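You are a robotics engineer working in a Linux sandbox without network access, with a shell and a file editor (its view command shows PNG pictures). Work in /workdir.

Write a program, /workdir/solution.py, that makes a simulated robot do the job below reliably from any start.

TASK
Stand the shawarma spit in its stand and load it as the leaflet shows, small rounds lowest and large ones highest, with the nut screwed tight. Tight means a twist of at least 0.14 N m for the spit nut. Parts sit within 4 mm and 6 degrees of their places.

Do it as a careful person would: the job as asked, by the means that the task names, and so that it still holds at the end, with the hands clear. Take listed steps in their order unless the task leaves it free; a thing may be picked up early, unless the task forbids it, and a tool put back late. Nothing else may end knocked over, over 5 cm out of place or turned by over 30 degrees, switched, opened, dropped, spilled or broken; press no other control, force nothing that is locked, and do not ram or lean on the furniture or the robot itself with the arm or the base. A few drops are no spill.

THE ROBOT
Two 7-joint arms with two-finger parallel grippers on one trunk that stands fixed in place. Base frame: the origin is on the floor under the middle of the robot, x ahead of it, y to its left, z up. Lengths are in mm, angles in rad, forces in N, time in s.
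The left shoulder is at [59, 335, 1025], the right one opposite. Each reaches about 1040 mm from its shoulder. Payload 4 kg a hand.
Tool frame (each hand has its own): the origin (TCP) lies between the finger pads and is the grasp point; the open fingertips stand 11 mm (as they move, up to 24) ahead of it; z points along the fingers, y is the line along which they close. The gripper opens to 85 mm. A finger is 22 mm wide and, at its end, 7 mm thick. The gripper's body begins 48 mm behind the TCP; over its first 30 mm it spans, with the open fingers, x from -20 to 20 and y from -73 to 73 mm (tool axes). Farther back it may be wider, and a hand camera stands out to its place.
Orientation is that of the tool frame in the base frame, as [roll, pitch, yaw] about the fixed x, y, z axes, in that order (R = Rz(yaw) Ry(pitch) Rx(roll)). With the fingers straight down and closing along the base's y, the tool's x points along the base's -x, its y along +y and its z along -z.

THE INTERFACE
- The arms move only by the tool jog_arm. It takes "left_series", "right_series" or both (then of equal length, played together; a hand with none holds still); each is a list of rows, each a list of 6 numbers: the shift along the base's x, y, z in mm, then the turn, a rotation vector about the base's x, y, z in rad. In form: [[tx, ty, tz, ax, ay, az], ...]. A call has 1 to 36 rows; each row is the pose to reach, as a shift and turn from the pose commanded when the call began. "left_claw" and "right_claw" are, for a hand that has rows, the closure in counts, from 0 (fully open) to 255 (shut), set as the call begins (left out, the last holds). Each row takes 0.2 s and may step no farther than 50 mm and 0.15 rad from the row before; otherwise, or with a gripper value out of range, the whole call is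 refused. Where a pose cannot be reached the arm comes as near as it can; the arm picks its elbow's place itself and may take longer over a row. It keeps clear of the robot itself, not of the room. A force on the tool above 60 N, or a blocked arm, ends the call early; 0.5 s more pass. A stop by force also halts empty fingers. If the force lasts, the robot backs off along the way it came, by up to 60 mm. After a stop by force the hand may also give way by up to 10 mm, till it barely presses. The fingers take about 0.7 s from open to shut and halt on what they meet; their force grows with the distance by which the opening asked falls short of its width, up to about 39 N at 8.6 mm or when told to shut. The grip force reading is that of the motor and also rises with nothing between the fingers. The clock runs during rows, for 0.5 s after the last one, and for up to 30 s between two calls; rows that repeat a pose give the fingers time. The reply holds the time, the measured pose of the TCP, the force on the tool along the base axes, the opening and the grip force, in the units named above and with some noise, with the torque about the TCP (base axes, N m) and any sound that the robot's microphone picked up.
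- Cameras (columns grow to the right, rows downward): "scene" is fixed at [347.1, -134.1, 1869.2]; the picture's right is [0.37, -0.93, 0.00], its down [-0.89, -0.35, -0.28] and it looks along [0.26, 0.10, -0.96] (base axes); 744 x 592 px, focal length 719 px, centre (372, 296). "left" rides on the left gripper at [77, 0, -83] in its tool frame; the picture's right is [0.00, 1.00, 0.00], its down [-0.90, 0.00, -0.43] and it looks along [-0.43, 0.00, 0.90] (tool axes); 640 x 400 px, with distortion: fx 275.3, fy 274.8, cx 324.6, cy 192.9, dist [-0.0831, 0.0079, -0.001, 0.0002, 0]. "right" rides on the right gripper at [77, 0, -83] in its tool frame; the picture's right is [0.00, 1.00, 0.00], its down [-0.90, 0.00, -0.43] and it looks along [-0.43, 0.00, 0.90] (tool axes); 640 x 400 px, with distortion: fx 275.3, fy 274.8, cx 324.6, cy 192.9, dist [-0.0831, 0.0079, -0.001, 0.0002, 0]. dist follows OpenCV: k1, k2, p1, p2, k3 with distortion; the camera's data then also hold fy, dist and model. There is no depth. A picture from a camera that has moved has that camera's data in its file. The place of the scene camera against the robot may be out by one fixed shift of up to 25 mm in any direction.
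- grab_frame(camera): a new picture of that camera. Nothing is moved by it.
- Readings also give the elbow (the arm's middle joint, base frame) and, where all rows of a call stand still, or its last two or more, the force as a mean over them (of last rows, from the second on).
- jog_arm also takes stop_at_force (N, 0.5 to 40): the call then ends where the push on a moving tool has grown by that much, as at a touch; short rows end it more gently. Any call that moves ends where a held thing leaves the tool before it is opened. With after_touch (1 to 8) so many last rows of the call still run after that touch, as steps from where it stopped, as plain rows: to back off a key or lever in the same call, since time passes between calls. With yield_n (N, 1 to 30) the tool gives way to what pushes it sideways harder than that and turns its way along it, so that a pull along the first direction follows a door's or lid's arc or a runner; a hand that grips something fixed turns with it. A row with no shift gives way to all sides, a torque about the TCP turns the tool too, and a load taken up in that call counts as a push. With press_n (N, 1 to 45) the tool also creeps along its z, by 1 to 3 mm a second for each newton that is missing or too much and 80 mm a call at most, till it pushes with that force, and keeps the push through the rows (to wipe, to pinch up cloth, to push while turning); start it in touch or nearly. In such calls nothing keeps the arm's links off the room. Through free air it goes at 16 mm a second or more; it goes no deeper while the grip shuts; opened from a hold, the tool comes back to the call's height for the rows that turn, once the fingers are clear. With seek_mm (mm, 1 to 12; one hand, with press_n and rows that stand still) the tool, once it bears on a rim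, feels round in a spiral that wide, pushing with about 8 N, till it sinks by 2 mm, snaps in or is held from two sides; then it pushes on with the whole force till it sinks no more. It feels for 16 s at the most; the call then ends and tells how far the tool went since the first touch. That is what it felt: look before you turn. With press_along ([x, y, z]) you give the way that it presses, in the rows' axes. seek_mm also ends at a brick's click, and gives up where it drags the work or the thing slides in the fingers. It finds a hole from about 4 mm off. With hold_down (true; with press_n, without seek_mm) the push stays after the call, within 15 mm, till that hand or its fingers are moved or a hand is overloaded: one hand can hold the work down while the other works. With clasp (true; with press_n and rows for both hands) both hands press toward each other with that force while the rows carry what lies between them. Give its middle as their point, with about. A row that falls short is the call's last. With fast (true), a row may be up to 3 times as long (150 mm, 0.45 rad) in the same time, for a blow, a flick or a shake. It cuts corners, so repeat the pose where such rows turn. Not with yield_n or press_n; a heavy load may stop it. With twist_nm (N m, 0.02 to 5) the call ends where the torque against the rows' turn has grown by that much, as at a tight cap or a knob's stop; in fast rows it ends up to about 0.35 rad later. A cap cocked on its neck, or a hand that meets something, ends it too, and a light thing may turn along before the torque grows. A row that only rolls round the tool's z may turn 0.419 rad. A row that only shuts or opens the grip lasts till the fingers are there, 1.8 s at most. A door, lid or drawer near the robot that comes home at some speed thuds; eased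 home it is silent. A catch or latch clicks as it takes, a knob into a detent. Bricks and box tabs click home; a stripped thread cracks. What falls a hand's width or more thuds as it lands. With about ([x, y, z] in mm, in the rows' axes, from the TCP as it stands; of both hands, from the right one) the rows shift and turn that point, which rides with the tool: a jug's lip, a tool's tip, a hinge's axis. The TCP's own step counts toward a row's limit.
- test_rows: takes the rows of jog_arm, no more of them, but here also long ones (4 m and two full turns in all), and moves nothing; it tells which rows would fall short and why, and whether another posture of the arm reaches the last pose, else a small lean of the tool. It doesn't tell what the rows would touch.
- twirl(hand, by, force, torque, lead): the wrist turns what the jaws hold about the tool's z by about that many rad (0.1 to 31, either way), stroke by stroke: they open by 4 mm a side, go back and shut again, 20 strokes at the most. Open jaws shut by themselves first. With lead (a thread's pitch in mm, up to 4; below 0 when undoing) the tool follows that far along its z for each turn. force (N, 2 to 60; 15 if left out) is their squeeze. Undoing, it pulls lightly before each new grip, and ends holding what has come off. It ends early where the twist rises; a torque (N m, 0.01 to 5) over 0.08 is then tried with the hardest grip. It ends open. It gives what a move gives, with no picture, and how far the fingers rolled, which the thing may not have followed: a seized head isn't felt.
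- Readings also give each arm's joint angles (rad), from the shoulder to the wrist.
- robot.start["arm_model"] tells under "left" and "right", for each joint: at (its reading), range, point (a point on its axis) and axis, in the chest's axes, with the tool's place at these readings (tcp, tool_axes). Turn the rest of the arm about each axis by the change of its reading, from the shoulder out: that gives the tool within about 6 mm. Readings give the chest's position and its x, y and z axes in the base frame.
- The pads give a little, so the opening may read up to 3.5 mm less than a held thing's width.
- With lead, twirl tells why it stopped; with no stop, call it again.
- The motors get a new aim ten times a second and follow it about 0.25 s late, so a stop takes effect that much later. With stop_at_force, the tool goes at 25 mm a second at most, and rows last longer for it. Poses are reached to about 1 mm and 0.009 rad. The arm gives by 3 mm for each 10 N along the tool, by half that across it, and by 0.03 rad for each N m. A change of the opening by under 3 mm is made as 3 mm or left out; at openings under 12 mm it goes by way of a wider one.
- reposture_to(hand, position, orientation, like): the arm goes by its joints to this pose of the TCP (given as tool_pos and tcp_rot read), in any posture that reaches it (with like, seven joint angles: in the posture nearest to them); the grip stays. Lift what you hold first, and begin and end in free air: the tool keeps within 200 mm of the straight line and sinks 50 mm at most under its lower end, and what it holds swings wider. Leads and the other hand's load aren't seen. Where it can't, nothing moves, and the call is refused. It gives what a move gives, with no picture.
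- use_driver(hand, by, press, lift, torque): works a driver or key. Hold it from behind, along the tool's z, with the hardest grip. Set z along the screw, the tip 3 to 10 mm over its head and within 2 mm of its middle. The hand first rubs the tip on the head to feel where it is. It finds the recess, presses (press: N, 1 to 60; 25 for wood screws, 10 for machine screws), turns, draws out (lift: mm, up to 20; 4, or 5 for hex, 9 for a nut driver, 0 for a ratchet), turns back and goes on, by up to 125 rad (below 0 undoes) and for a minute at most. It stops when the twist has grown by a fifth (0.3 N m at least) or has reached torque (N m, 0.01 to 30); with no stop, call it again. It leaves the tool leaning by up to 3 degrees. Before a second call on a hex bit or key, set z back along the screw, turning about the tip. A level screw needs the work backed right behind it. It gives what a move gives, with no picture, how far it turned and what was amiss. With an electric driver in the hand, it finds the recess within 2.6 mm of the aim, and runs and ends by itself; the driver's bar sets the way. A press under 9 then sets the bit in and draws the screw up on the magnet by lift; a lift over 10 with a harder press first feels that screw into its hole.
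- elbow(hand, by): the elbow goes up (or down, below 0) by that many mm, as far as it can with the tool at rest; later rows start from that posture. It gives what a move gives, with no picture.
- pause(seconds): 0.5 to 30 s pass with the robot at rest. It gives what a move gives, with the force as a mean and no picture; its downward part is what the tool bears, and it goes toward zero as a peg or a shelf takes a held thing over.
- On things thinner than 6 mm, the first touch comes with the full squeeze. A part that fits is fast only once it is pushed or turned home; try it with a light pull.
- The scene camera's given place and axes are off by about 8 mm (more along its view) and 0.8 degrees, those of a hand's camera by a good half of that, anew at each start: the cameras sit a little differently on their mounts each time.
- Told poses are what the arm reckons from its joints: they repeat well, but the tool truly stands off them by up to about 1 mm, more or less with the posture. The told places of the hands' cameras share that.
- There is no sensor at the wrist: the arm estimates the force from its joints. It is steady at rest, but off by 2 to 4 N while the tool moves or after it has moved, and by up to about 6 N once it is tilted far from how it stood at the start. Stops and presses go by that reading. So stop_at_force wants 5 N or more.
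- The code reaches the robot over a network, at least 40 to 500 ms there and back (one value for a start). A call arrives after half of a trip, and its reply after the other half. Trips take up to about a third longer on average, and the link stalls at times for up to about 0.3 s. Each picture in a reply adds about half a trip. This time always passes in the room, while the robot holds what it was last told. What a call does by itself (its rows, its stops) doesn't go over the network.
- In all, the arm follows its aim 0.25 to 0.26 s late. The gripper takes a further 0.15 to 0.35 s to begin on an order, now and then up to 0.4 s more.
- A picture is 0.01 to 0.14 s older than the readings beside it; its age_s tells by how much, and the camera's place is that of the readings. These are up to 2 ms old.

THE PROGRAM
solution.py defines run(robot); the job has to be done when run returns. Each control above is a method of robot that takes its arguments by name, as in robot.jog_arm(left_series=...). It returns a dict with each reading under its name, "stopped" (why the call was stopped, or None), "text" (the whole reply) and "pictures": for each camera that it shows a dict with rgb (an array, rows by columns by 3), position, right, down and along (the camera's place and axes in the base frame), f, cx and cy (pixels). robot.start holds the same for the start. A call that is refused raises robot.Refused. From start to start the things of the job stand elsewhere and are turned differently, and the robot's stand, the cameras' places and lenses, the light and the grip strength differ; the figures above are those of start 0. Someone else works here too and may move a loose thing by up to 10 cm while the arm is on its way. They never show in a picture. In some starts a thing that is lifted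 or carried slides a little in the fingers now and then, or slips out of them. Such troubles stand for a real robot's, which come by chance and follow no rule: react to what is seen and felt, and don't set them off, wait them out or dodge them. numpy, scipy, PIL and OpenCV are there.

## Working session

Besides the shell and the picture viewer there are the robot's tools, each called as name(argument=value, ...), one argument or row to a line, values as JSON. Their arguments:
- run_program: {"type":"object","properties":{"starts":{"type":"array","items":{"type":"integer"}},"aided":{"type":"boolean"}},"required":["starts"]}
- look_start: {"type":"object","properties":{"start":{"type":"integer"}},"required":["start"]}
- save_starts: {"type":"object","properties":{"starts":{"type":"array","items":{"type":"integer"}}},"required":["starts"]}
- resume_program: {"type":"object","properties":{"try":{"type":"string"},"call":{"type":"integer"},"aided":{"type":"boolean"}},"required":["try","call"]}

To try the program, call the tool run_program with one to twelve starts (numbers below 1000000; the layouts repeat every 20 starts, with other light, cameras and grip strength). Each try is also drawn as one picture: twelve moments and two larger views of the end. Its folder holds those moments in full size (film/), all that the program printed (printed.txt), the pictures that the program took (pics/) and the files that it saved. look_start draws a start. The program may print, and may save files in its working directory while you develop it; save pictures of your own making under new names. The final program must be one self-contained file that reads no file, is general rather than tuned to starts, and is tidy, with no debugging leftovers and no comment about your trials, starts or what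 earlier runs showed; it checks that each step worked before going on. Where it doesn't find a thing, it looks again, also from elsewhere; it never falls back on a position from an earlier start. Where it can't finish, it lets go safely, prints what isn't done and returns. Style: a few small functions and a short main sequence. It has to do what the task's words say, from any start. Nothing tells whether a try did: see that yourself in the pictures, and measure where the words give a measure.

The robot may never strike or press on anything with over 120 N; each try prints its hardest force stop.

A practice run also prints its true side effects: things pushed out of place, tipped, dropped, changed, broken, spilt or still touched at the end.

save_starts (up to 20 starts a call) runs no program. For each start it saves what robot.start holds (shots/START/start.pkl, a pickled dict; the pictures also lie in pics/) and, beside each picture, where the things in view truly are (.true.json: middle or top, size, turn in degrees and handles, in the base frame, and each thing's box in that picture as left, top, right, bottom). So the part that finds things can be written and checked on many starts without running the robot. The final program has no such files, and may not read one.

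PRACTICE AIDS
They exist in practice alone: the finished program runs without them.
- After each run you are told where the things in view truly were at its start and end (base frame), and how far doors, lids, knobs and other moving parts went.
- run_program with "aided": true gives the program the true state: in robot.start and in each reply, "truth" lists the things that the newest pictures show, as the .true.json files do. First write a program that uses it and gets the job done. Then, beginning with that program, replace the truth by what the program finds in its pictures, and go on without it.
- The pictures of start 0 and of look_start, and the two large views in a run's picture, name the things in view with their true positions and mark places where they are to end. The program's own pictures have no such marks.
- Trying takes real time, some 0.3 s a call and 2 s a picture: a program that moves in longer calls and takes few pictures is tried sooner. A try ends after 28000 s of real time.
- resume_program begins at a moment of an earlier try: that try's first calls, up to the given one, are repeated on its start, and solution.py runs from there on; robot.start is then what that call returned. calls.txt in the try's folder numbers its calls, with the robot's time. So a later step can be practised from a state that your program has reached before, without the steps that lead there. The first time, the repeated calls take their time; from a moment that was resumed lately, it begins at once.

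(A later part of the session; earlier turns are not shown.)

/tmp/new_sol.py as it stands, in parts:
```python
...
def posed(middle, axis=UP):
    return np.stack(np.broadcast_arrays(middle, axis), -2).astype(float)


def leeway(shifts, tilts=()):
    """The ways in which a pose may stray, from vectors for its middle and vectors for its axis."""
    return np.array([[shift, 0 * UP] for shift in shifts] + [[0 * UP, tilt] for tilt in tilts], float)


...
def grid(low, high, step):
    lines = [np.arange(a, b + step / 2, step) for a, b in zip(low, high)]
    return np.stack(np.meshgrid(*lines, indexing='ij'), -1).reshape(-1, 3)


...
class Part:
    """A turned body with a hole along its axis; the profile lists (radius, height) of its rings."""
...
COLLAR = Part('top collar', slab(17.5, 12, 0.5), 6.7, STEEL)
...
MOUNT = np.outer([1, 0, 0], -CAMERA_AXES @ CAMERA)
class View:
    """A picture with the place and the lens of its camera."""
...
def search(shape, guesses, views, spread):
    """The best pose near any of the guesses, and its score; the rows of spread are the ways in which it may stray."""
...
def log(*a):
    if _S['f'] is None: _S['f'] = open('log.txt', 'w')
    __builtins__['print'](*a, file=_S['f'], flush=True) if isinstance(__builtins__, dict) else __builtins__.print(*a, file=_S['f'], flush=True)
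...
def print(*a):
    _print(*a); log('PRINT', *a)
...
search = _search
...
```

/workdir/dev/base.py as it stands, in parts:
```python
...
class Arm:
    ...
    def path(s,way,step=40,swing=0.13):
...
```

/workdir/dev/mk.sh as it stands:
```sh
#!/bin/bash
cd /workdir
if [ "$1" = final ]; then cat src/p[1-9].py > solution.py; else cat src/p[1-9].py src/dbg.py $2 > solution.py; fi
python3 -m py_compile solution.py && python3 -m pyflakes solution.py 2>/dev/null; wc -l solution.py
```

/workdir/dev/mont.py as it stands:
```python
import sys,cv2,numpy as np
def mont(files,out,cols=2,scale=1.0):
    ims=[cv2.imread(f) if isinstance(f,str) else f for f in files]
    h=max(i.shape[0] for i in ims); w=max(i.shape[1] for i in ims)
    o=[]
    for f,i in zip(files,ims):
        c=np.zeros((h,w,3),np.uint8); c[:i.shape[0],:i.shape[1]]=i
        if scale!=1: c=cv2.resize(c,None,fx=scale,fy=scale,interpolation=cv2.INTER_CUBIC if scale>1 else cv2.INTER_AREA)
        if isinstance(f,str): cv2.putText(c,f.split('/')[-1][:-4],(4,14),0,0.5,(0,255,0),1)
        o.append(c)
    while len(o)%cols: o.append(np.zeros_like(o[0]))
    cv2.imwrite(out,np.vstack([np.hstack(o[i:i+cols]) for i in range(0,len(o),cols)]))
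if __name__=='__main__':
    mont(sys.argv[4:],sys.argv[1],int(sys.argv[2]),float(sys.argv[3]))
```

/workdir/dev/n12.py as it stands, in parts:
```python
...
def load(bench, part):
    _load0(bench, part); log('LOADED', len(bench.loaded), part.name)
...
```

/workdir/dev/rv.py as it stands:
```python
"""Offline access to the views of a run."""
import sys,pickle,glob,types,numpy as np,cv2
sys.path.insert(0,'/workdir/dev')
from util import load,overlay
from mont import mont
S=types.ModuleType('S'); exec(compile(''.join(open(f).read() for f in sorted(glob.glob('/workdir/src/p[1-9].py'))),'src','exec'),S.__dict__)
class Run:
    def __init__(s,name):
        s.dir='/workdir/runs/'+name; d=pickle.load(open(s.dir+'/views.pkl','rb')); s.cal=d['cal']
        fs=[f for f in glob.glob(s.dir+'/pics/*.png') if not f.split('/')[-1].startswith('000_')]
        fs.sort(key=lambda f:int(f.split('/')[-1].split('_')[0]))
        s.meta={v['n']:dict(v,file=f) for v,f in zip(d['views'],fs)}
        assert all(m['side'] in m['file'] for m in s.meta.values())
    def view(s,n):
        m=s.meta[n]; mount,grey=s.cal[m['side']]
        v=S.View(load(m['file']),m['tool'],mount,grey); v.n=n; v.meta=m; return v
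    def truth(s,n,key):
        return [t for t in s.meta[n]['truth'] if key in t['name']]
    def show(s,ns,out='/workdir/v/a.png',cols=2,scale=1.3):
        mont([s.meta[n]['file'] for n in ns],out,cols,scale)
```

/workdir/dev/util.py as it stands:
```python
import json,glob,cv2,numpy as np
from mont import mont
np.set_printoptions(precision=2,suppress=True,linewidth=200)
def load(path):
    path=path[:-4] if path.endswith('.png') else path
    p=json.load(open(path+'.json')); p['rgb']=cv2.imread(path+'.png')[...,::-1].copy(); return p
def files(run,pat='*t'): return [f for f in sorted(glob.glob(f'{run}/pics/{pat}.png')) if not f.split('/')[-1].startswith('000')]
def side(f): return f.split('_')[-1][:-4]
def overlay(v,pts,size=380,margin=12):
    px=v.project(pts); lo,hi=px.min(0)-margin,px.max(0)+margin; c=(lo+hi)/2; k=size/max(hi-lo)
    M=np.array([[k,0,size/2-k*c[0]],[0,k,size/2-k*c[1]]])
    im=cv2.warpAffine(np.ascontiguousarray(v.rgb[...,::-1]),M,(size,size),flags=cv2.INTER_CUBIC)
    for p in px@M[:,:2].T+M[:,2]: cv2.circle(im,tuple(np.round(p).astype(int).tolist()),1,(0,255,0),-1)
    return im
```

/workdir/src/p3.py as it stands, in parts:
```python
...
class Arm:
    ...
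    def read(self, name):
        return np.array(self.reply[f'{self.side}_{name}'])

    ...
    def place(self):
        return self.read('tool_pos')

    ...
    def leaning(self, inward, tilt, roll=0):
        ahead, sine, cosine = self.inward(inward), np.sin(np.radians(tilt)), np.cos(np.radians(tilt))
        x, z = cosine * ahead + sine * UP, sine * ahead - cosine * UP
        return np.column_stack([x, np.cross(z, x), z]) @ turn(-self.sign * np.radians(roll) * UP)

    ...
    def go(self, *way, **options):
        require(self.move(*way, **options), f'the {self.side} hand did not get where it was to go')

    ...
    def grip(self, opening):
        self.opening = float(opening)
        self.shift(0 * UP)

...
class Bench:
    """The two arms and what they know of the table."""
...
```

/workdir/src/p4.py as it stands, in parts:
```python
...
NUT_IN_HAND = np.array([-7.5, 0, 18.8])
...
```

```bash
cd /workdir; head -3 runs/025_start4/log.txt | cut -c1-200; grep -n "stopped\|STOP" runs/025_start4/log.txt | cut -c1-260 | head; sed -n 1,40p runs/025_start4/log.txt | cut -c1-200; wc -l runs/02[3-6]_start4/calls.txt; grep -n -i "resum" runs/025_start4/*.txt | head -3; grep -c grab runs/025_start4/calls.txt
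```

```text
   1  801.2 jog _run0:966              l [ 683.9    4.3 1021.6] F [-0. -0. -2.] w 38.0 0.0 q [ 0.2  0.6 -0.4  1.5  0.   0.4  0.3] 
   2  802.1 jog _run0:966              l [ 683.4    3.5 1021.5] F [-1. -0. -2.] w 38.0 0.0 q [ 0.2  0.6 -0.4  1.5  0.   0.4  0.3] 
   3  803.0 jog _run0:966              l [ 684.     4.4 1021.7] F [ 0. -0. -2.] w 38.0 0.1 q [ 0.2  0.6 -0.4  1.5  0.   0.4  0.3] 
5:   5  806.5 jog _run0:967              l [ 684.8    4.  1021.1] F [-0. -1. -1.] w 27.6 19.4 q [ 0.2  0.6 -0.4  1.5  0.   0.4  0.3] STOP stopped in row 7 (left hand): the force on the tool changed by as much as was asked; the commanded p
30:stopped in row 7 (left hand): the force on the tool changed by as much as was asked; the commanded pose now lies on the row's line, as far along as the tool got
   1  801.2 jog _run0:966              l [ 683.9    4.3 1021.6] F [-0. -0. -2.] w 38.0 0.0 q [ 0.2  0.6 -0.4  1.5  0.   0.4  0.3] 
   2  802.1 jog _run0:966              l [ 683.4    3.5 1021.5] F [-1. -0. -2.] w 38.0 0.0 q [ 0.2  0.6 -0.4  1.5  0.   0.4  0.3] 
   3  803.0 jog _run0:966              l [ 684.     4.4 1021.7] F [ 0. -0. -2.] w 38.0 0.1 q [ 0.2  0.6 -0.4  1.5  0.   0.4  0.3] 
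   4  804.2 jog _run0:966              l [ 684.1    4.4 1021.6] F [-0.  0. -2.] w 27.6 20.4 q [ 0.2  0.6 -0.4  1.5  0.   0.4  0.3] 
   5  806.5 jog _run0:967              l [ 684.8    4.  1021.1] F [-0. -1. -1.] w 27.6 19.4 q [ 0.2  0.6 -0.4  1.5  0.   0.4  0.3] STOP stopped in row 7 (left hand): the force on the tool changed by a
   6  808.2 pau _run0:969              r [ 580.1 -270.  1079.5] F [-0.  2.  1.] w 85.2 0.0 q [-0.   0.1  0.1  2.3  0.7 -0.5 -0.5] 
   7  810.9 pau _run0:970              r [ 580.1 -270.  1079.5] F [-0.  2.  1.] w 85.2 0.1 q [-0.   0.1  0.1  2.3  0.7 -0.5 -0.5] 
   8  812.1 jog _run0:971              l [ 684.2    4.5 1021.2] F [ 0. -0. -1.] w 37.6 0.0 q [ 0.2  0.6 -0.4  1.5  0.   0.4  0.3] 
TEST 12 False -0.5 [-0.1  0.  -1.5] [-0.1 -0.6 -0.9] [ 0.8  0.1 -1.3] [ 0.5  0.1 -1.3] [ 0.2 -0.2 -1.3]
clock: 806.5
left_tool_pos: [684.8, 4.0, 1021.1]
left_tcp_rot: [-3.135, -0.74, -0.695]
left_wrist_force: [-0.1, -0.6, -0.9]
left_moment: [-0.26, 0.0, 0.19]
left_gripper_width: 27.6
left_grasp_force: 19.4
left_joint angles: [0.176, 0.578, -0.36, 1.459, 0.019, 0.415, 0.271]
left_elbow: [284.9, 296.1, 1379.0]
right_tool_pos: [580.1, -270.0, 1079.6]
right_tcp_rot: [-3.135, -1.134, 0.26]
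right_wrist_force: [-0.3, 2.0, 0.7]
right_moment: [-0.09, 0.13, -0.39]
right_gripper_width: 85.2
right_grasp_force: 0.0
right_joint angles: [-0.003, 0.091, 0.063, 2.314, 0.703, -0.48, -0.508]
right_elbow: [99.1, -336.0, 1443.8]
left joints allow a turn about the tool's z of: [3.665, -4.189]
chest position: [0.1, -0.0, 1024.8]
chest axes: [[1.0, 0.0, 0.0], [0.0, 1.0, 0.0], [0.0, 0.0, 1.0]]
stopped in row 7 (left hand): the force on the tool changed by as much as was asked; the commanded pose now lies on the row's line, as far along as the tool got
   9  813.0 jog _run0:966              l [ 683.7    3.6 1021.3] F [ 0. -0. -2.] w 37.6 0.1 q [ 0.2  0.6 -0.4  1.4  0.   0.4  0.3] 
  10  813.9 jog _run0:966              l [ 683.8    3.6 1022. ] F [-0. -0. -2.] w 37.6 0.1 q [ 0.2  0.6 -0.4  1.4  0.   0.4  0.3] 
  11  814.7 jog _run0:966              l [ 684.2    4.5 1020.9] F [-0.  0.  1.] w 37.6 0.1 q [ 0.2  0.6 -0.4  1.5  0.   0.4  0.3] 
  12  816.0 jog _run0:966              l [ 684.3    4.5 1021.2] F [-0. -0.  2.] w 27.6 20.0 q [ 0.2  0.6 -0.4  1.5  0.   0.4  0.3] 
  13  818.0 jog _run0:967              l [ 684.6    4.1 1020.7] F [-2.  1. 13.] w 27.6 19.9 q [ 0.2  0.6 -0.4  1.5  0.   0.4  0.3] 
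  14  819.7 pau _run0:969              r [ 579.8 -270.  1079.8] F [-0.  2.  1.] w 85.2 0.0 q [-0.   0.1  0.1  2.3  0.7 -0.5 -0.5] 
  15  822.4 pau _run0:970              r [ 579.8 -270.  1079.7] F [-0.  2.  1.] w 85.2 0.1 q [-0.   0.1  0.1  2.3  0.7 -0.5 -0.5] 
  16  824.1 jog _run0:971              l [ 684.7    4.  1020.6] F [-0. -1.  1.] w 37.6 0.0 q [ 0.2  0.6 -0.4  1.5  0.   0.4  0.3] 
TEST 20 False -0.5 [-0.2 -0.1  1.5] [-2.2  0.9 13. ] [-2.   0.7 13.2] [-1.8  0.6 13.5] [-0.4 -1.1  1.2]
  17  824.9 jog _run0:966              l [ 683.     4.6 1010.3] F [ 2. -2.  2.] w 37.6 0.1 q [ 0.2  0.6 -0.4  1.5  0.   0.4  0.3] 
  465 runs/023_start4/calls.txt
  474 runs/024_start4/calls.txt
  574 runs/025_start4/calls.txt
  621 runs/026_start4/calls.txt
 2134 total
73
```

```bash
cd /workdir; tail -8 runs/023_start4/calls.txt; grep -n " 80[01]\.[0-9] s" runs/025_start4/calls.txt; cat > dev/n13.py <<'E'

def _run0(robot):
    bench = Bench(robot); arm = bench.left; arm.opening = 38
    middle = np.array([689.5, -0.53, 1001.45])
    def at(tilt, held, angle=40):
        axes = arm.leaning(angle, tilt); return middle - axes @ np.array(held, float), axes
    for tilt, held in ((42, NUT_IN_HAND), (42, (0, 0, 8)), (70, (0, 0, 12)), (70, (0, 0, 0))):
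        stance = at(tilt, held)
        for forces in ((6, 9, 12, 15, 18, 22, 26, 32),) * 2:
            arm.opening = 38; arm.go(stance); arm.go(stance); arm.go(stance); arm.grip(0); arm.grip(0)
            z0, f0, out = arm.place[2], arm.read('wrist_force')[2], []
            for F in forces:
                s = arm.place, arm.axes
                rows = [[0] * 6] * 8
                arm.reply = robot.jog_arm(left_series=rows, press_n=F, press_along=[0, 0, -1])
                out.append((F, round(float(arm.place[2] - z0), 1), round(float(arm.read('wrist_force')[2] - f0), 1), float(arm.read('gripper_width'))))
                if arm.place[2] < z0 - 7: break
            log('TEST', tilt, held, arm.read('grasp_force'), out)
            arm.grip(38)
E
dev/mk.sh dev dev/n13.py
```

```text
458 796.8 s jog_arm
459 797.9 s jog_arm
460 798.0 s grab_frame
461 800.4 s jog_arm
462 801.6 s jog_arm
463 803.1 s jog_arm
464 805.5 s jog_arm
465 809.6 s reposture_to
461:461 800.4 s jog_arm
462:462 801.2 s jog_arm
1172 solution.py
```

resume_program(
  try="runs/023_start4",
  call=461,
  aided=true,
)

```text
start 4: the program crashed; ended at 817 s after 11 calls; force stops 0; side effects: none; picture: runs/037_start4/film.png
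truly, at the start (base frame, mm): shawarma spit middle [625.0, 170.0, 877.0], turned -90.0 degrees; foot plate middle [760.0, -194.0, 787.0], turned 90.0 degrees; small chicken round middle [760.0, 286.0, 789.0], turned 90.0 degrees; small chicken round middle [760.0, -286.0, 789.0], turned 90.0 degrees; fat round middle [760.0, 194.0, 794.0], turned 90.0 degrees; medium chicken round middle [760.0, 240.0, 799.0], turned -180.0 degrees; medium chicken round middle [760.0, -148.0, 799.0], turned -180.0 degrees; medium chicken round middle [760.0, -378.0, 799.0], turned -180.0 degrees; fat round middle [760.0, -332.0, 794.0], turned 90.0 degrees; large chicken round middle [760.0, 332.0, 809.0], turned 90.0 degrees; large chicken round middle [760.0, 148.0, 809.0], turned 90.0 degrees; large chicken round middle [760.0, -240.0, 809.0], turned 90.0 degrees; onion half middle [543.0, -149.0, 750.0], turned -74.0 degrees; cored tomato middle [647.0, -270.0, 757.0], turned -98.0 degrees; top collar middle [640.0, -368.0, 746.0], turned -53.0 degrees; spit nut middle [637.0, 279.0, 747.0], turned -97.0 degrees
truly, at the end (base frame, mm): shawarma spit middle [690.0, 0.0, 877.0], turned -92.0 degrees; foot plate middle [760.0, -194.0, 787.0], turned 90.0 degrees; small chicken round middle [760.0, 286.0, 789.0], turned 90.0 degrees; small chicken round middle [760.0, -286.0, 789.0], turned 90.0 degrees; fat round middle [760.0, 194.0, 794.0], turned 90.0 degrees; medium chicken round middle [760.0, 240.0, 799.0], turned -180.0 degrees; medium chicken round middle [760.0, -148.0, 799.0], turned -180.0 degrees; medium chicken round middle [760.0, -378.0, 799.0], turned -180.0 degrees; fat round middle [760.0, -332.0, 794.0], turned 90.0 degrees; large chicken round middle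 [760.0, 332.0, 809.0], turned 90.0 degrees; large chicken round middle [760.0, 148.0, 809.0], turned 90.0 degrees; large chicken round middle [760.0, -240.0, 809.0], turned 90.0 degrees; onion half middle [543.0, -149.0, 750.0], turned -74.0 degrees; cored tomato middle [647.0, -270.0, 757.0], turned -98.0 degrees; top collar middle [640.0, -368.0, 746.0], turned -53.0 degrees; spit nut middle [690.0, 0.0, 1002.0], turned -124.0 degrees
Traceback (most recent call last):
  File "solution.py", line 1152, in run
    try: _run0(_Spy(robot))
         ~~~~~^^^^^^^^^^^^^
  File "solution.py", line 1163, in _run0
    arm.opening = 38; arm.go(stance); arm.go(stance); arm.go(stance); arm.grip(0); arm.grip(0)
                      ~~~~~~^^^^^^^^
  File "solution.py", line 615, in go
    require(self.move(*way, **options), f'the {self.side} hand did not get where it was to go')
    ~~~~~~~^^^^^^^^^^^^^^^^^^^^^^^^^^^^^^^^^^^^^^^^^^^^^^^^^^^^^^^^^^^^^^^^^^^^^^^^^^^^^^^^^^^^
  File "solution.py", line 26, in require
    raise Mishap(complaint)
<run_path>.Mishap: the left hand did not get where it was to go
```

```bash
cd /workdir; d=$(ls -d runs/* | tail -1); echo $d; grep TEST $d/log.txt | cut -c1-330; tail -5 $d/log.txt | cut -c1-200
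```

```text
runs/037_start4
TEST 42 [-7.5  0.  18.8] 20.0 [(6, -0.1, 6.6, 27.6), (9, -0.2, 9.4, 27.6), (12, -0.4, 12.4, 27.6), (15, -8.5, 12.2, 27.2)]
    ~~~~~~~^^^^^^^^^^^^^^^^^^^^^^^^^^^^^^^^^^^^^^^^^^^^^^^^^^^^^^^^^^^^^^^^^^^^^^^^^^^^^^^^^^^^
  File "solution.py", line 26, in require
    raise Mishap(complaint)
<run_path>.Mishap: the left hand did not get where it was to go
```

```bash
cd /workdir; sed -i 's/arm.opening = 38; arm.go(stance); arm.go(stance); arm.go(stance);/arm.opening = 38; arm.grip(38); arm.move(stance); arm.move(stance); arm.move(stance); arm.move(stance);/; s/(6, 9, 12, 15, 18, 22, 26, 32)/(9, 11, 13, 15, 18, 22, 26, 32)/; s/z0 - 7: break/z0 - 3: break/' dev/n13.py; dev/mk.sh dev dev/n13.py
```

```text
1172 solution.py
```

resume_program(
  try="runs/023_start4",
  call=461,
  aided=true,
)

```text
start 4: the program ran to its end; ended at 926 s after 90 calls; force stops 0; side effects: none; picture: runs/038_start4/film.png
truly, at the start (base frame, mm): shawarma spit middle [625.0, 170.0, 877.0], turned -90.0 degrees; foot plate middle [760.0, -194.0, 787.0], turned 90.0 degrees; small chicken round middle [760.0, 286.0, 789.0], turned 90.0 degrees; small chicken round middle [760.0, -286.0, 789.0], turned 90.0 degrees; fat round middle [760.0, 194.0, 794.0], turned 90.0 degrees; medium chicken round middle [760.0, 240.0, 799.0], turned -180.0 degrees; medium chicken round middle [760.0, -148.0, 799.0], turned -180.0 degrees; medium chicken round middle [760.0, -378.0, 799.0], turned -180.0 degrees; fat round middle [760.0, -332.0, 794.0], turned 90.0 degrees; large chicken round middle [760.0, 332.0, 809.0], turned 90.0 degrees; large chicken round middle [760.0, 148.0, 809.0], turned 90.0 degrees; large chicken round middle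 [760.0, -240.0, 809.0], turned 90.0 degrees; onion half middle [543.0, -149.0, 750.0], turned -74.0 degrees; cored tomato middle [647.0, -270.0, 757.0], turned -98.0 degrees; top collar middle [640.0, -368.0, 746.0], turned -53.0 degrees; spit nut middle [637.0, 279.0, 747.0], turned -97.0 degrees
truly, at the end (base frame, mm): shawarma spit middle [690.0, 0.0, 877.0], turned -93.0 degrees; foot plate middle [760.0, -194.0, 787.0], turned 90.0 degrees; small chicken round middle [760.0, 286.0, 789.0], turned 90.0 degrees; small chicken round middle [760.0, -286.0, 789.0], turned 90.0 degrees; fat round middle [760.0, 194.0, 794.0], turned 90.0 degrees; medium chicken round middle [760.0, 240.0, 799.0], turned -180.0 degrees; medium chicken round middle [760.0, -148.0, 799.0], turned -180.0 degrees; medium chicken round middle [760.0, -378.0, 799.0], turned -180.0 degrees; fat round middle [760.0, -332.0, 794.0], turned 90.0 degrees; large chicken round middle [760.0, 332.0, 809.0], turned 90.0 degrees; large chicken round middle [760.0, 148.0, 809.0], turned 90.0 degrees; large chicken round middle [760.0, -240.0, 809.0], turned 90.0 degrees; onion half middle [543.0, -149.0, 750.0], turned -74.0 degrees; cored tomato middle [647.0, -270.0, 757.0], turned -98.0 degrees; top collar middle [640.0, -368.0, 746.0], turned -53.0 degrees; spit nut middle [690.0, 0.0, 1001.0], turned -124.0 degrees
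```

```bash
cd /workdir; d=$(ls -d runs/* | tail -1); echo $d; grep TEST $d/log.txt | cut -c1-330; tail -3 $d/log.txt | cut -c1-200
```

```text
runs/038_start4
TEST 42 [-7.5  0.  18.8] 19.8 [(9, -0.1, 9.6, 27.6), (11, -0.1, 11.4, 27.6), (13, -0.8, 13.0, 27.6), (15, -8.4, 13.2, 27.2)]
TEST 42 [-7.5  0.  18.8] 19.5 [(9, -0.1, 8.1, 27.6), (11, -0.1, 9.3, 27.6), (13, -0.5, 11.4, 27.6), (15, -6.8, 11.5, 27.6)]
TEST 42 (0, 0, 8) 20.2 [(9, 0.0, 8.9, 27.2), (11, -0.3, 10.7, 27.2), (13, -3.4, 12.1, 27.2)]
TEST 42 (0, 0, 8) 20.4 [(9, 0.0, 8.3, 27.2), (11, -1.0, 10.5, 27.2), (13, -5.3, 11.4, 27.2)]
TEST 70 (0, 0, 12) 19.9 [(9, -0.4, 7.8, 27.2), (11, -0.6, 9.2, 27.2), (13, -5.5, 10.3, 27.2)]
TEST 70 (0, 0, 12) 19.5 [(9, -0.5, 7.3, 27.2), (11, -2.7, 8.3, 27.2), (13, -8.0, 9.6, 27.2)]
TEST 70 (0, 0, 0) 20.0 [(9, 0.1, 8.4, 27.2), (11, 0.0, 10.6, 27.2), (13, -4.8, 10.3, 27.2)]
TEST 70 (0, 0, 0) 19.7 [(9, -0.7, 9.8, 27.2), (11, -1.2, 11.1, 27.2), (13, -5.8, 12.1, 27.2)]
  89  924.7 jog _run0:1168             l [690.7  -0.7 996.3] F [-0. -1. 12.] w 27.2 19.7 q [-0.1  0.8 -0.7  1.9  0.2 -0.5  0.4] 
TEST 70 (0, 0, 0) 19.7 [(9, -0.7, 9.8, 27.2), (11, -1.2, 11.1, 27.2), (13, -5.8, 12.1, 27.2)]
  90  926.4 jog _run0:1172             l [690.6  -0.5 996.2] F [-0. -1.  0.] w 38.0 0.0 q [-0.1  0.8 -0.7  1.9  0.2 -0.5  0.4] 
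```

```bash
cd /workdir; ls -l --time-style=full-iso runs/036_start*/film.png runs/035_start*/film.png | awk '{print $7, $9}'; ls -l --time-style=full-iso runs/036_start200/pics | sed -n '2p;$p' | awk '{print $7,$9}'; grep -n "see \|found" runs/034_start114/log.txt | grep -i "collar\|tomato\|onion\|nut" | grep -v knurls | cut -c1-210 | tail -42
```

```text
00:00:00.000000000 runs/035_start20/film.png
00:00:00.000000000 runs/035_start21/film.png
00:00:00.000000000 runs/035_start22/film.png
00:00:00.000000000 runs/035_start24/film.png
00:00:00.000000000 runs/035_start25/film.png
00:00:00.000000000 runs/035_start26/film.png
00:00:00.000000000 runs/036_start200/film.png
00:00:00.000000000 runs/036_start201/film.png
00:00:00.000000000 runs/036_start202/film.png
00:00:00.000000000 runs/036_start203/film.png
00:00:00.000000000 runs/036_start204/film.png
00:00:00.000000000 runs/036_start205/film.png
00:00:00.000000000 runs/036_start206/film.png
00:00:00.000000000 runs/036_start207/film.png
00:00:00.000000000 000_left.json
00:00:00.000000000 704_left.png
125:     found spit nut [548.9 229.9 746. ] [0. 0. 1.]
160:     see find_parts:451     onion half [565.1 -51.6 748.5] [0. 0. 1.] score 0.75 [121, 138] 1.4s true [566.0, -52.0, 750.0] tilt 0 err [-0.9  0.4 -1.5]
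161:     see find_parts:451     tomato [ 501.7 -216.8  755.5] [0. 0. 1.] score 0.66 [121, 138] 1.5s true [503.0, -218.0, 757.0] tilt 0 err [-1.3  1.2 -1.5]
162:     see find_parts:451     top collar [ 639.6 -206.1  744.5] [0. 0. 1.] score 0.62 [121, 138] 1.7s true [641.0, -207.0, 746.0] tilt 0 err [-1.4  0.9 -1.5]
163:     see find_parts:451     spit nut [549.  229.9 746. ] [0. 0. 1.] score 0.44 [121, 138] 1.5s true [549.0, 228.0, 747.0] tilt 0 err [-0.   1.9 -1. ]
175:     found onion half [565.1 -51.6 748.5] [0. 0. 1.]
176:     found tomato [ 501.7 -216.8  755.5] [0. 0. 1.]
177:     found top collar [ 639.6 -206.1  744.5] [0. 0. 1.]
178:     found spit nut [549.  229.9 746. ] [0. 0. 1.]
537:     see find_again:514     onion half [564.7 -52.5 748.5] [0. 0. 1.] score 0.66 [557] 0.1s true [566.0, -52.0, 750.0] tilt 0 err [-1.3 -0.5 -1.5]
545:     see find_held:532      onion half [ 653.3  -51.2 1031.6] [0.03 0.04 1.  ] score 0.56 [565, 566] 0.2s true [655.0, -51.0, 1030.0] tilt 0 err [-1.7 -0.2  1.6]
552:     see on_stack:546       onion half [689.   -1.2 935.9] [0. 0. 1.] score 0.70 [573, 574] 0.1s true [690.0, -1.0, 936.0] tilt 0 err [-1.  -0.2 -0.1]
558:     see find_again:514     tomato [ 501.9 -217.8  755.5] [0. 0. 1.] score 0.75 [580] 0.2s true [503.0, -218.0, 757.0] tilt 0 err [-1.1  0.2 -1.5]
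566:     see find_held:532      tomato [ 653.1  -51.4 1038.8] [0.03 0.04 1.  ] score 0.55 [588, 589] 0.2s true [654.0, -50.0, 1038.0] tilt 0 err [-0.9 -1.4  0.8]
573:     see on_stack:546       tomato [687.9  -1.1 964.8] [0. 0. 1.] score 0.66 [596, 597] 0.2s true [689.0, -1.0, 963.0] tilt 0 err [-1.1 -0.1  1.8]
578:     see find_again:514     top collar [ 639.6 -206.9  744.5] [0. 0. 1.] score 0.80 [602] 0.1s true [641.0, -207.0, 746.0] tilt 0 err [-1.4  0.1 -1.5]
613:     see on_stack:546       top collar [682.6   1.1 994.2] [0. 0. 1.] score 0.02 [617, 635] 0.8s true [626.0, -166.0, 746.0] tilt 0 err [ 56.6 167.1 248.2]
614:     see find_parts:451     top collar [ 625.1 -165.6  744.5] [0. 0. 1.] score 0.58 [617, 635] 1.8s true [626.0, -166.0, 746.0] tilt 0 err [-0.9  0.4 -1.5]
615:     see find_parts:451     spit nut [548.9 229.9 746. ] [0. 0. 1.] score 0.48 [617, 635] 1.5s true [549.0, 228.0, 747.0] tilt 0 err [-0.1  1.9 -1. ]
616:     found top collar [ 625.1 -165.6  744.5] [0. 0. 1.]
617:     found spit nut [548.9 229.9 746. ] [0. 0. 1.]
621:     see find_again:514     top collar [ 624.8 -166.5  744.5] [0. 0. 1.] score 0.77 [653] 0.1s true [626.0, -166.0, 746.0] tilt 0 err [-1.2 -0.5 -1.5]
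653:     see on_stack:546       top collar [682.3   2.4 995.7] [0. 0. 1.] score 0.01 [665, 683] 0.7s true [672.0, -240.0, 746.0] tilt 180 err [ 10.3 242.4 249.7]
654:     see find_parts:451     top collar [ 670.1 -238.9  744.5] [0. 0. 1.] score 0.57 [665, 683] 1.4s true [672.0, -240.0, 746.0] tilt 180 err [-1.9  1.1 -1.5]
655:     see find_parts:451     spit nut [549.1 229.8 746. ] [0. 0. 1.] score 0.46 [665, 683] 1.4s true [549.0, 228.0, 747.0] tilt 0 err [ 0.1  1.8 -1. ]
656:     found top collar [ 670.1 -238.9  744.5] [0. 0. 1.]
657:     found spit nut [549.1 229.8 746. ] [0. 0. 1.]
662:     see find_again:514     top collar [ 670.1 -239.8  744.5] [0. 0. 1.] score 0.80 [702] 0.1s true [672.0, -240.0, 746.0] tilt 180 err [-1.9  0.2 -1.5]
692:     see on_stack:546       top collar [682.9   0.8 993.8] [0. 0. 1.] score 0.02 [713, 730] 0.8s true [672.0, -239.0, 746.0] tilt 180 err [ 10.9 239.8 247.8]
693:     see find_parts:451     top collar [ 669.8 -240.5  744.5] [0. 0. 1.] score 0.58 [713, 730] 1.6s true [672.0, -239.0, 746.0] tilt 180 err [-2.2 -1.5 -1.5]
694:     see find_parts:451     spit nut [548.8 229.7 746. ] [0. 0. 1.] score 0.47 [713, 730] 1.6s true [549.0, 228.0, 747.0] tilt 0 err [-0.2  1.7 -1. ]
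695:     found top collar [ 669.8 -240.5  744.5] [0. 0. 1.]
696:     found spit nut [548.8 229.7 746. ] [0. 0. 1.]
700:     see find_again:514     top collar [ 669.5 -241.4  744.5] [0. 0. 1.] score 0.81 [748] 0.1s true [672.0, -239.0, 746.0] tilt 180 err [-2.5 -2.4 -1.5]
708:     see find_held:532      top collar [ 658.1  -43.6 1028.4] [0.03 0.05 1.  ] score 0.48 [756, 757] 0.1s true [660.0, -43.0, 1027.0] tilt 179 err [-1.9 -0.6  1.4]
715:     see on_stack:546       top collar [690.1   0.1 987.6] [0. 0. 1.] score 0.63 [764, 765] 0.1s true [691.0, 0.0, 986.0] tilt 180 err [-0.9  0.1  1.6]
722:     see find_again:514     spit nut [549.3 228.1 746. ] [0. 0. 1.] score 0.71 [772] 0.2s true [549.0, 228.0, 747.0] tilt 0 err [ 0.3  0.1 -1. ]
731:     see find_held:532      spit nut [ 660.7   39.4 1025.2] [-0.  0.  1.] score 0.47 [781] 0.0s true [660.0, 39.0, 1028.0] tilt 1 err [ 0.7  0.4 -2.8]
737:     see find_held:532      spit nut [ 660.    38.7 1026.2] [-0.   -0.01  1.  ] score 0.48 [787] 0.1s true [659.0, 38.0, 1029.0] tilt 0 err [ 1.   0.7 -2.8]
745:     see find_held:532      spit nut [ 660.8   39.7 1026.1] [ 0.01 -0.    1.  ] score 0.48 [795] 0.0s true [660.0, 39.0, 1029.0] tilt 1 err [ 0.8  0.7 -2.9]
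751:     see find_held:532      spit nut [ 660.5   38.9 1025.6] [ 0. -0.  1.] score 0.47 [801] 0.1s true [660.0, 38.0, 1028.0] tilt 1 err [ 0.5  0.9 -2.4]
758:     see on_stack:546       spit nut [ 690.7   -0.6 1005.5] [0. 0. 1.] score 0.65 [808, 809] 0.1s true [690.0, 0.0, 1007.0] tilt 0 err [ 0.7 -0.6 -1.5]
```

```bash
cd /workdir; python3 - <<'E'
import glob
from PIL import Image, ImageDraw
out=[]
for s,lo,hi in ((202,385,398),(204,382,395)):
    calls=open(f'runs/036_start{s}/calls.txt').read().split('\n')
    grabs=[int(c.split()[0]) for c in calls if 'grab' in c]
    fs=[f for f in sorted(glob.glob(f'runs/036_start{s}/pics/*.png')) if not f.split('/')[-1].startswith('000')]
    sel=[(g,f) for g,f in zip(grabs,fs) if lo<=g<=hi+8]
    print(s,[(g,f[-13:]) for g,f in sel]); print(calls[lo-1:hi+3])
    out+=[f for g,f in sel if 'right' in f][:3]
W=Image.new('RGB',(640*3,400*2))
for i,f in enumerate(out):
    im=Image.open(f).convert('RGB'); ImageDraw.Draw(im).text((2,2),f,fill='white'); W.paste(im,((i%3)*640,(i//3)*400))
W.save('v/a.png')
E
```

```text
202 [(388, '/432_left.png'), (389, '433_right.png'), (394, '439_right.png'), (402, '/447_left.png'), (404, '/449_left.png'), (406, '/451_left.png')]
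['385 759.8 s jog_arm', '386 761.2 s jog_arm', '387 763.7 s jog_arm', '388 763.9 s grab_frame', '389 764.2 s grab_frame', '390 765.9 s jog_arm', '391 768.8 s jog_arm', '392 770.6 s jog_arm', '393 774.9 s jog_arm', '394 775.0 s grab_frame', '395 776.2 s jog_arm', '396 779.2 s jog_arm', '397 780.9 s jog_arm', '398 783.2 s jog_arm', '399 788.2 s jog_arm', '400 792.8 s reposture_to', '401 793.6 s jog_arm']
204 [(385, '/429_left.png'), (386, '430_right.png'), (391, '435_right.png'), (399, '/444_left.png'), (401, '/446_left.png'), (403, '/448_left.png')]
['382 713.3 s jog_arm', '383 714.7 s jog_arm', '384 716.3 s jog_arm', '385 716.4 s grab_frame', '386 716.6 s grab_frame', '387 717.9 s jog_arm', '388 720.8 s jog_arm', '389 723.4 s jog_arm', '390 728.4 s jog_arm', '391 728.5 s grab_frame', '392 729.5 s jog_arm', '393 732.5 s jog_arm', '394 734.1 s jog_arm', '395 736.1 s jog_arm', '396 740.0 s jog_arm', '397 744.5 s reposture_to', '398 745.4 s jog_arm']
```

View /workdir/v/a.png

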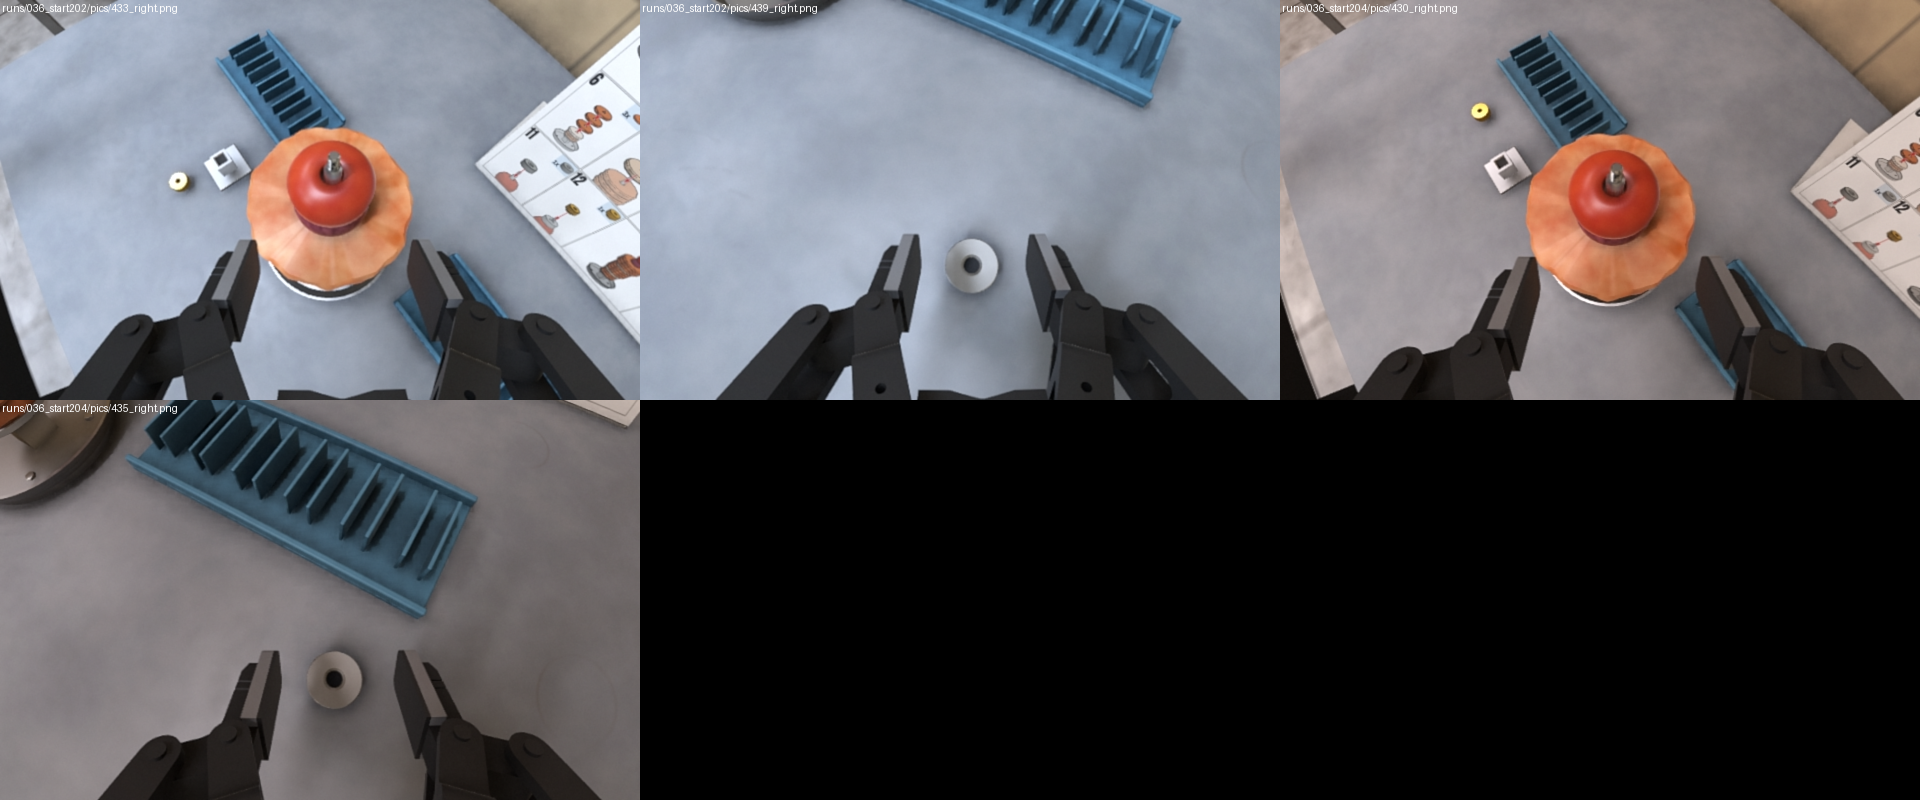

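```bash
cd /workdir; cat > dev/k2.py <<'E'
import sys,glob; sys.path.insert(0,'/workdir/dev')
from rv import *
np.set_printoptions(precision=1,suppress=True,linewidth=200)
for run,lo,hi in (('036_start202',438,500),('036_start204',434,500)):
  for f in sorted(glob.glob(f'/workdir/runs/{run}/pics/*right.png')):
    if not lo<=int(f.split('/')[-1][:3])<=hi: continue
    p=load(f); ax=np.array([p['right'],p['down'],p['along']]); tool=np.array(p['position'])+S.MOUNT[0]@ax
    v=S.View(p,tool,S.MOUNT,np.zeros(2)); sh=S.Part('c',S.COLLAR.profile,6.7,None)
    pose,score=S.search(sh,S.posed(S.grid((400,-480,746),(720,-200,746),2)),[v],S.leeway(S.FLAT))
    print(f[-26:],tool,pose[0],round(score,2))
E
python3 dev/k2.py; sed -n 432,450p runs/036_start202/calls.txt | tr '\n' ';'
```

```text
tart202/pics/439_right.png [ 510.  -339.2  824.1] [ 518.1 -339.1  746. ] 0.78
tart202/pics/465_right.png [ 559.8 -267.9 1111.5] [ 583.6 -375.7  746. ] 0.8
tart202/pics/467_right.png [ 499.5 -218.6 1110.6] [ 580.8 -371.9  746. ] 0.8
tart202/pics/469_right.png [ 500.1 -338.9 1109.8] [ 586.3 -375.8  746. ] 0.78
tart202/pics/471_right.png [ 661.1 -359.5 1090.5] [ 587.5 -376.1  746. ] 0.88
tart202/pics/473_right.png [ 679.9 -208.3 1090.5] [ 582.2 -372.5  746. ] 0.87
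tart202/pics/475_right.png [ 640.1 -418.8 1090.5] [ 587.1 -374.3  746. ] 0.92
tart202/pics/477_right.png [ 559.6 -178.5 1110.1] [ 581.7 -372.8  746. ] 0.74
tart202/pics/484_right.png [ 576.8 -377.1  823.8] [ 584.9 -376.1  746. ] 0.73
tart202/pics/494_right.png [ 655.7  -47.7 1045. ] [ 612.4 -228.   746. ] 0.46
tart204/pics/435_right.png [ 633.1 -371.9  824.9] [ 635.1 -378.6  746. ] 0.61
tart204/pics/461_right.png [ 559.1 -270.8 1110.8] [ 608.1 -290.9  746. ] 0.87
tart204/pics/463_right.png [ 499.6 -220.8 1110.5] [ 605.7 -288.6  746. ] 0.78
tart204/pics/465_right.png [ 499.1 -341.1 1111.1] [ 612.6 -290.   746. ] 0.79
tart204/pics/468_right.png [ 659.2 -360.6 1092. ] [ 612.2 -290.2  746. ] 0.93
tart204/pics/470_right.png [ 679.6 -210.9 1089. ] [ 603.5 -288.8  746. ] 0.93
tart204/pics/472_right.png [ 638.8 -422.4 1089.7] [ 613.1 -292.1  746. ] 0.92
tart204/pics/474_right.png [ 559.9 -180.4 1110.6] [ 604.9 -287.8  746. ] 0.41
tart204/pics/480_right.png [ 607.9 -287.2  825.5] [ 609.  -294.8  746. ] 0.7
tart204/pics/491_right.png [ 654.9  -51.6 1046.3] [ 668.1 -257.6  746. ] 0.25
tart204/pics/499_right.png [ 656.2  -48.  1046.1] [ 694.8 -277.9  746. ] 0.21
432 850.1 s jog_arm;433 854.8 s reposture_to;434 861.1 s jog_arm;435 863.8 s jog_arm;436 868.9 s jog_arm;437 869.0 s grab_frame;438 870.2 s jog_arm;439 871.1 s jog_arm;440 874.2 s jog_arm;441 876.2 s jog_arm;442 877.9 s jog_arm;443 880.4 s jog_arm;444 883.7 s jog_arm;445 885.1 s jog_arm;446 885.3 s grab_frame;447 885.6 s grab_frame;448 886.8 s jog_arm;449 888.1 s jog_arm;450 891.8 s jog_arm;
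```

```bash
cd /workdir; cat dev/g1.py; python3 dev/g1.py 2>&1 | tail -60 | cut -c1-200
```

```text
# planner on the logged fallen cases
import sys,re,time,glob; sys.path.insert(0,'dev')
from rv import *
np.set_printoptions(precision=0,suppress=True,linewidth=200)
class Rob: start={}
P={p.name:p for p in S.ROUNDS+S.TOPS}
vec=lambda t:np.array(t.split(),float)
racks=np.concatenate([S.posed(np.c_[np.tile(np.linspace(730,790,11),(130,1)).T.ravel(),np.tile(np.linspace(a,b,130),11),np.full(1430,746)],[0,1,0]) for a,b in ((120,360),(-406,-120))])
for d in sorted(glob.glob('runs/'+sys.argv[1])):
    F=[];n=0;last=None;seen=[];L=open(d+'/log.txt').read().split('\n')
    for i,l in enumerate(L):
        m=re.match(r'\s+found (.*?) \[(.*?)\] \[(.*?)\]',l)
        if m:
            if last!=i-1: F=[]
            F.append((P[m[1]],S.posed(vec(m[2]),vec(m[3])))); last=i
        if l.startswith('LOADED'): n=int(l.split()[1])+1
        m=re.match(r'FALLEN (.*?) \[(.*?)\] \[(.*?)\] true',l)
        if m and not l.rstrip().endswith('rack'):
            part,pose=P[m[1]],S.posed(vec(m[2]),S.unit(vec(m[3])))
            if np.linalg.norm(pose[0,:2]-[690,0])<45 or any(np.linalg.norm(pose[0]-s)<9 for s in seen): continue
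            seen.append(pose[0])
            b=S.Bench(Rob()); b.table=740; b.socket=S.posed([690,0,774]); b.holder=S.posed([625,170,744]); b.racks=racks; b.loaded=S.ROUNDS[:n]
            b.found=[f for f in F if np.linalg.norm(f[1][0]-pose[0])>32]
            arm=b.hands_for(pose[0])[0]; t=time.time(); G=S.free_grips(b,arm,part,pose)
            res=next(x for x in L[i:]+['PRINT end'] if x.startswith(('PRINT','LOADED')))
            og=next((x for x in L[i:i+3] if x.startswith('GRIP')),'GRIP none').split()[1]
            g=G[0] if G else None
            print(d[5:].replace('_start','/'),part.name[:5],pose[0],f'{np.degrees(np.arccos(abs(pose[1,2]))):.0f}',og,'OK' if res.startswith('LOADED') else '--',len(G),
              f"{'face' if g.held[1,1]==1 else 'pinch%.0f'%np.degrees(np.arccos(abs(g.held[1,2])))} {g.axes[:,2]*10} room {S.room_for(g,pose,S.obstacles(b,b.found)):.0f}" if g else '')
Traceback (most recent call last):
  File "/workdir/dev/g1.py", line 9, in <module>
    for d in sorted(glob.glob('runs/'+sys.argv[1])):
                                      ~~~~~~~~^^^
IndexError: list index out of range
```

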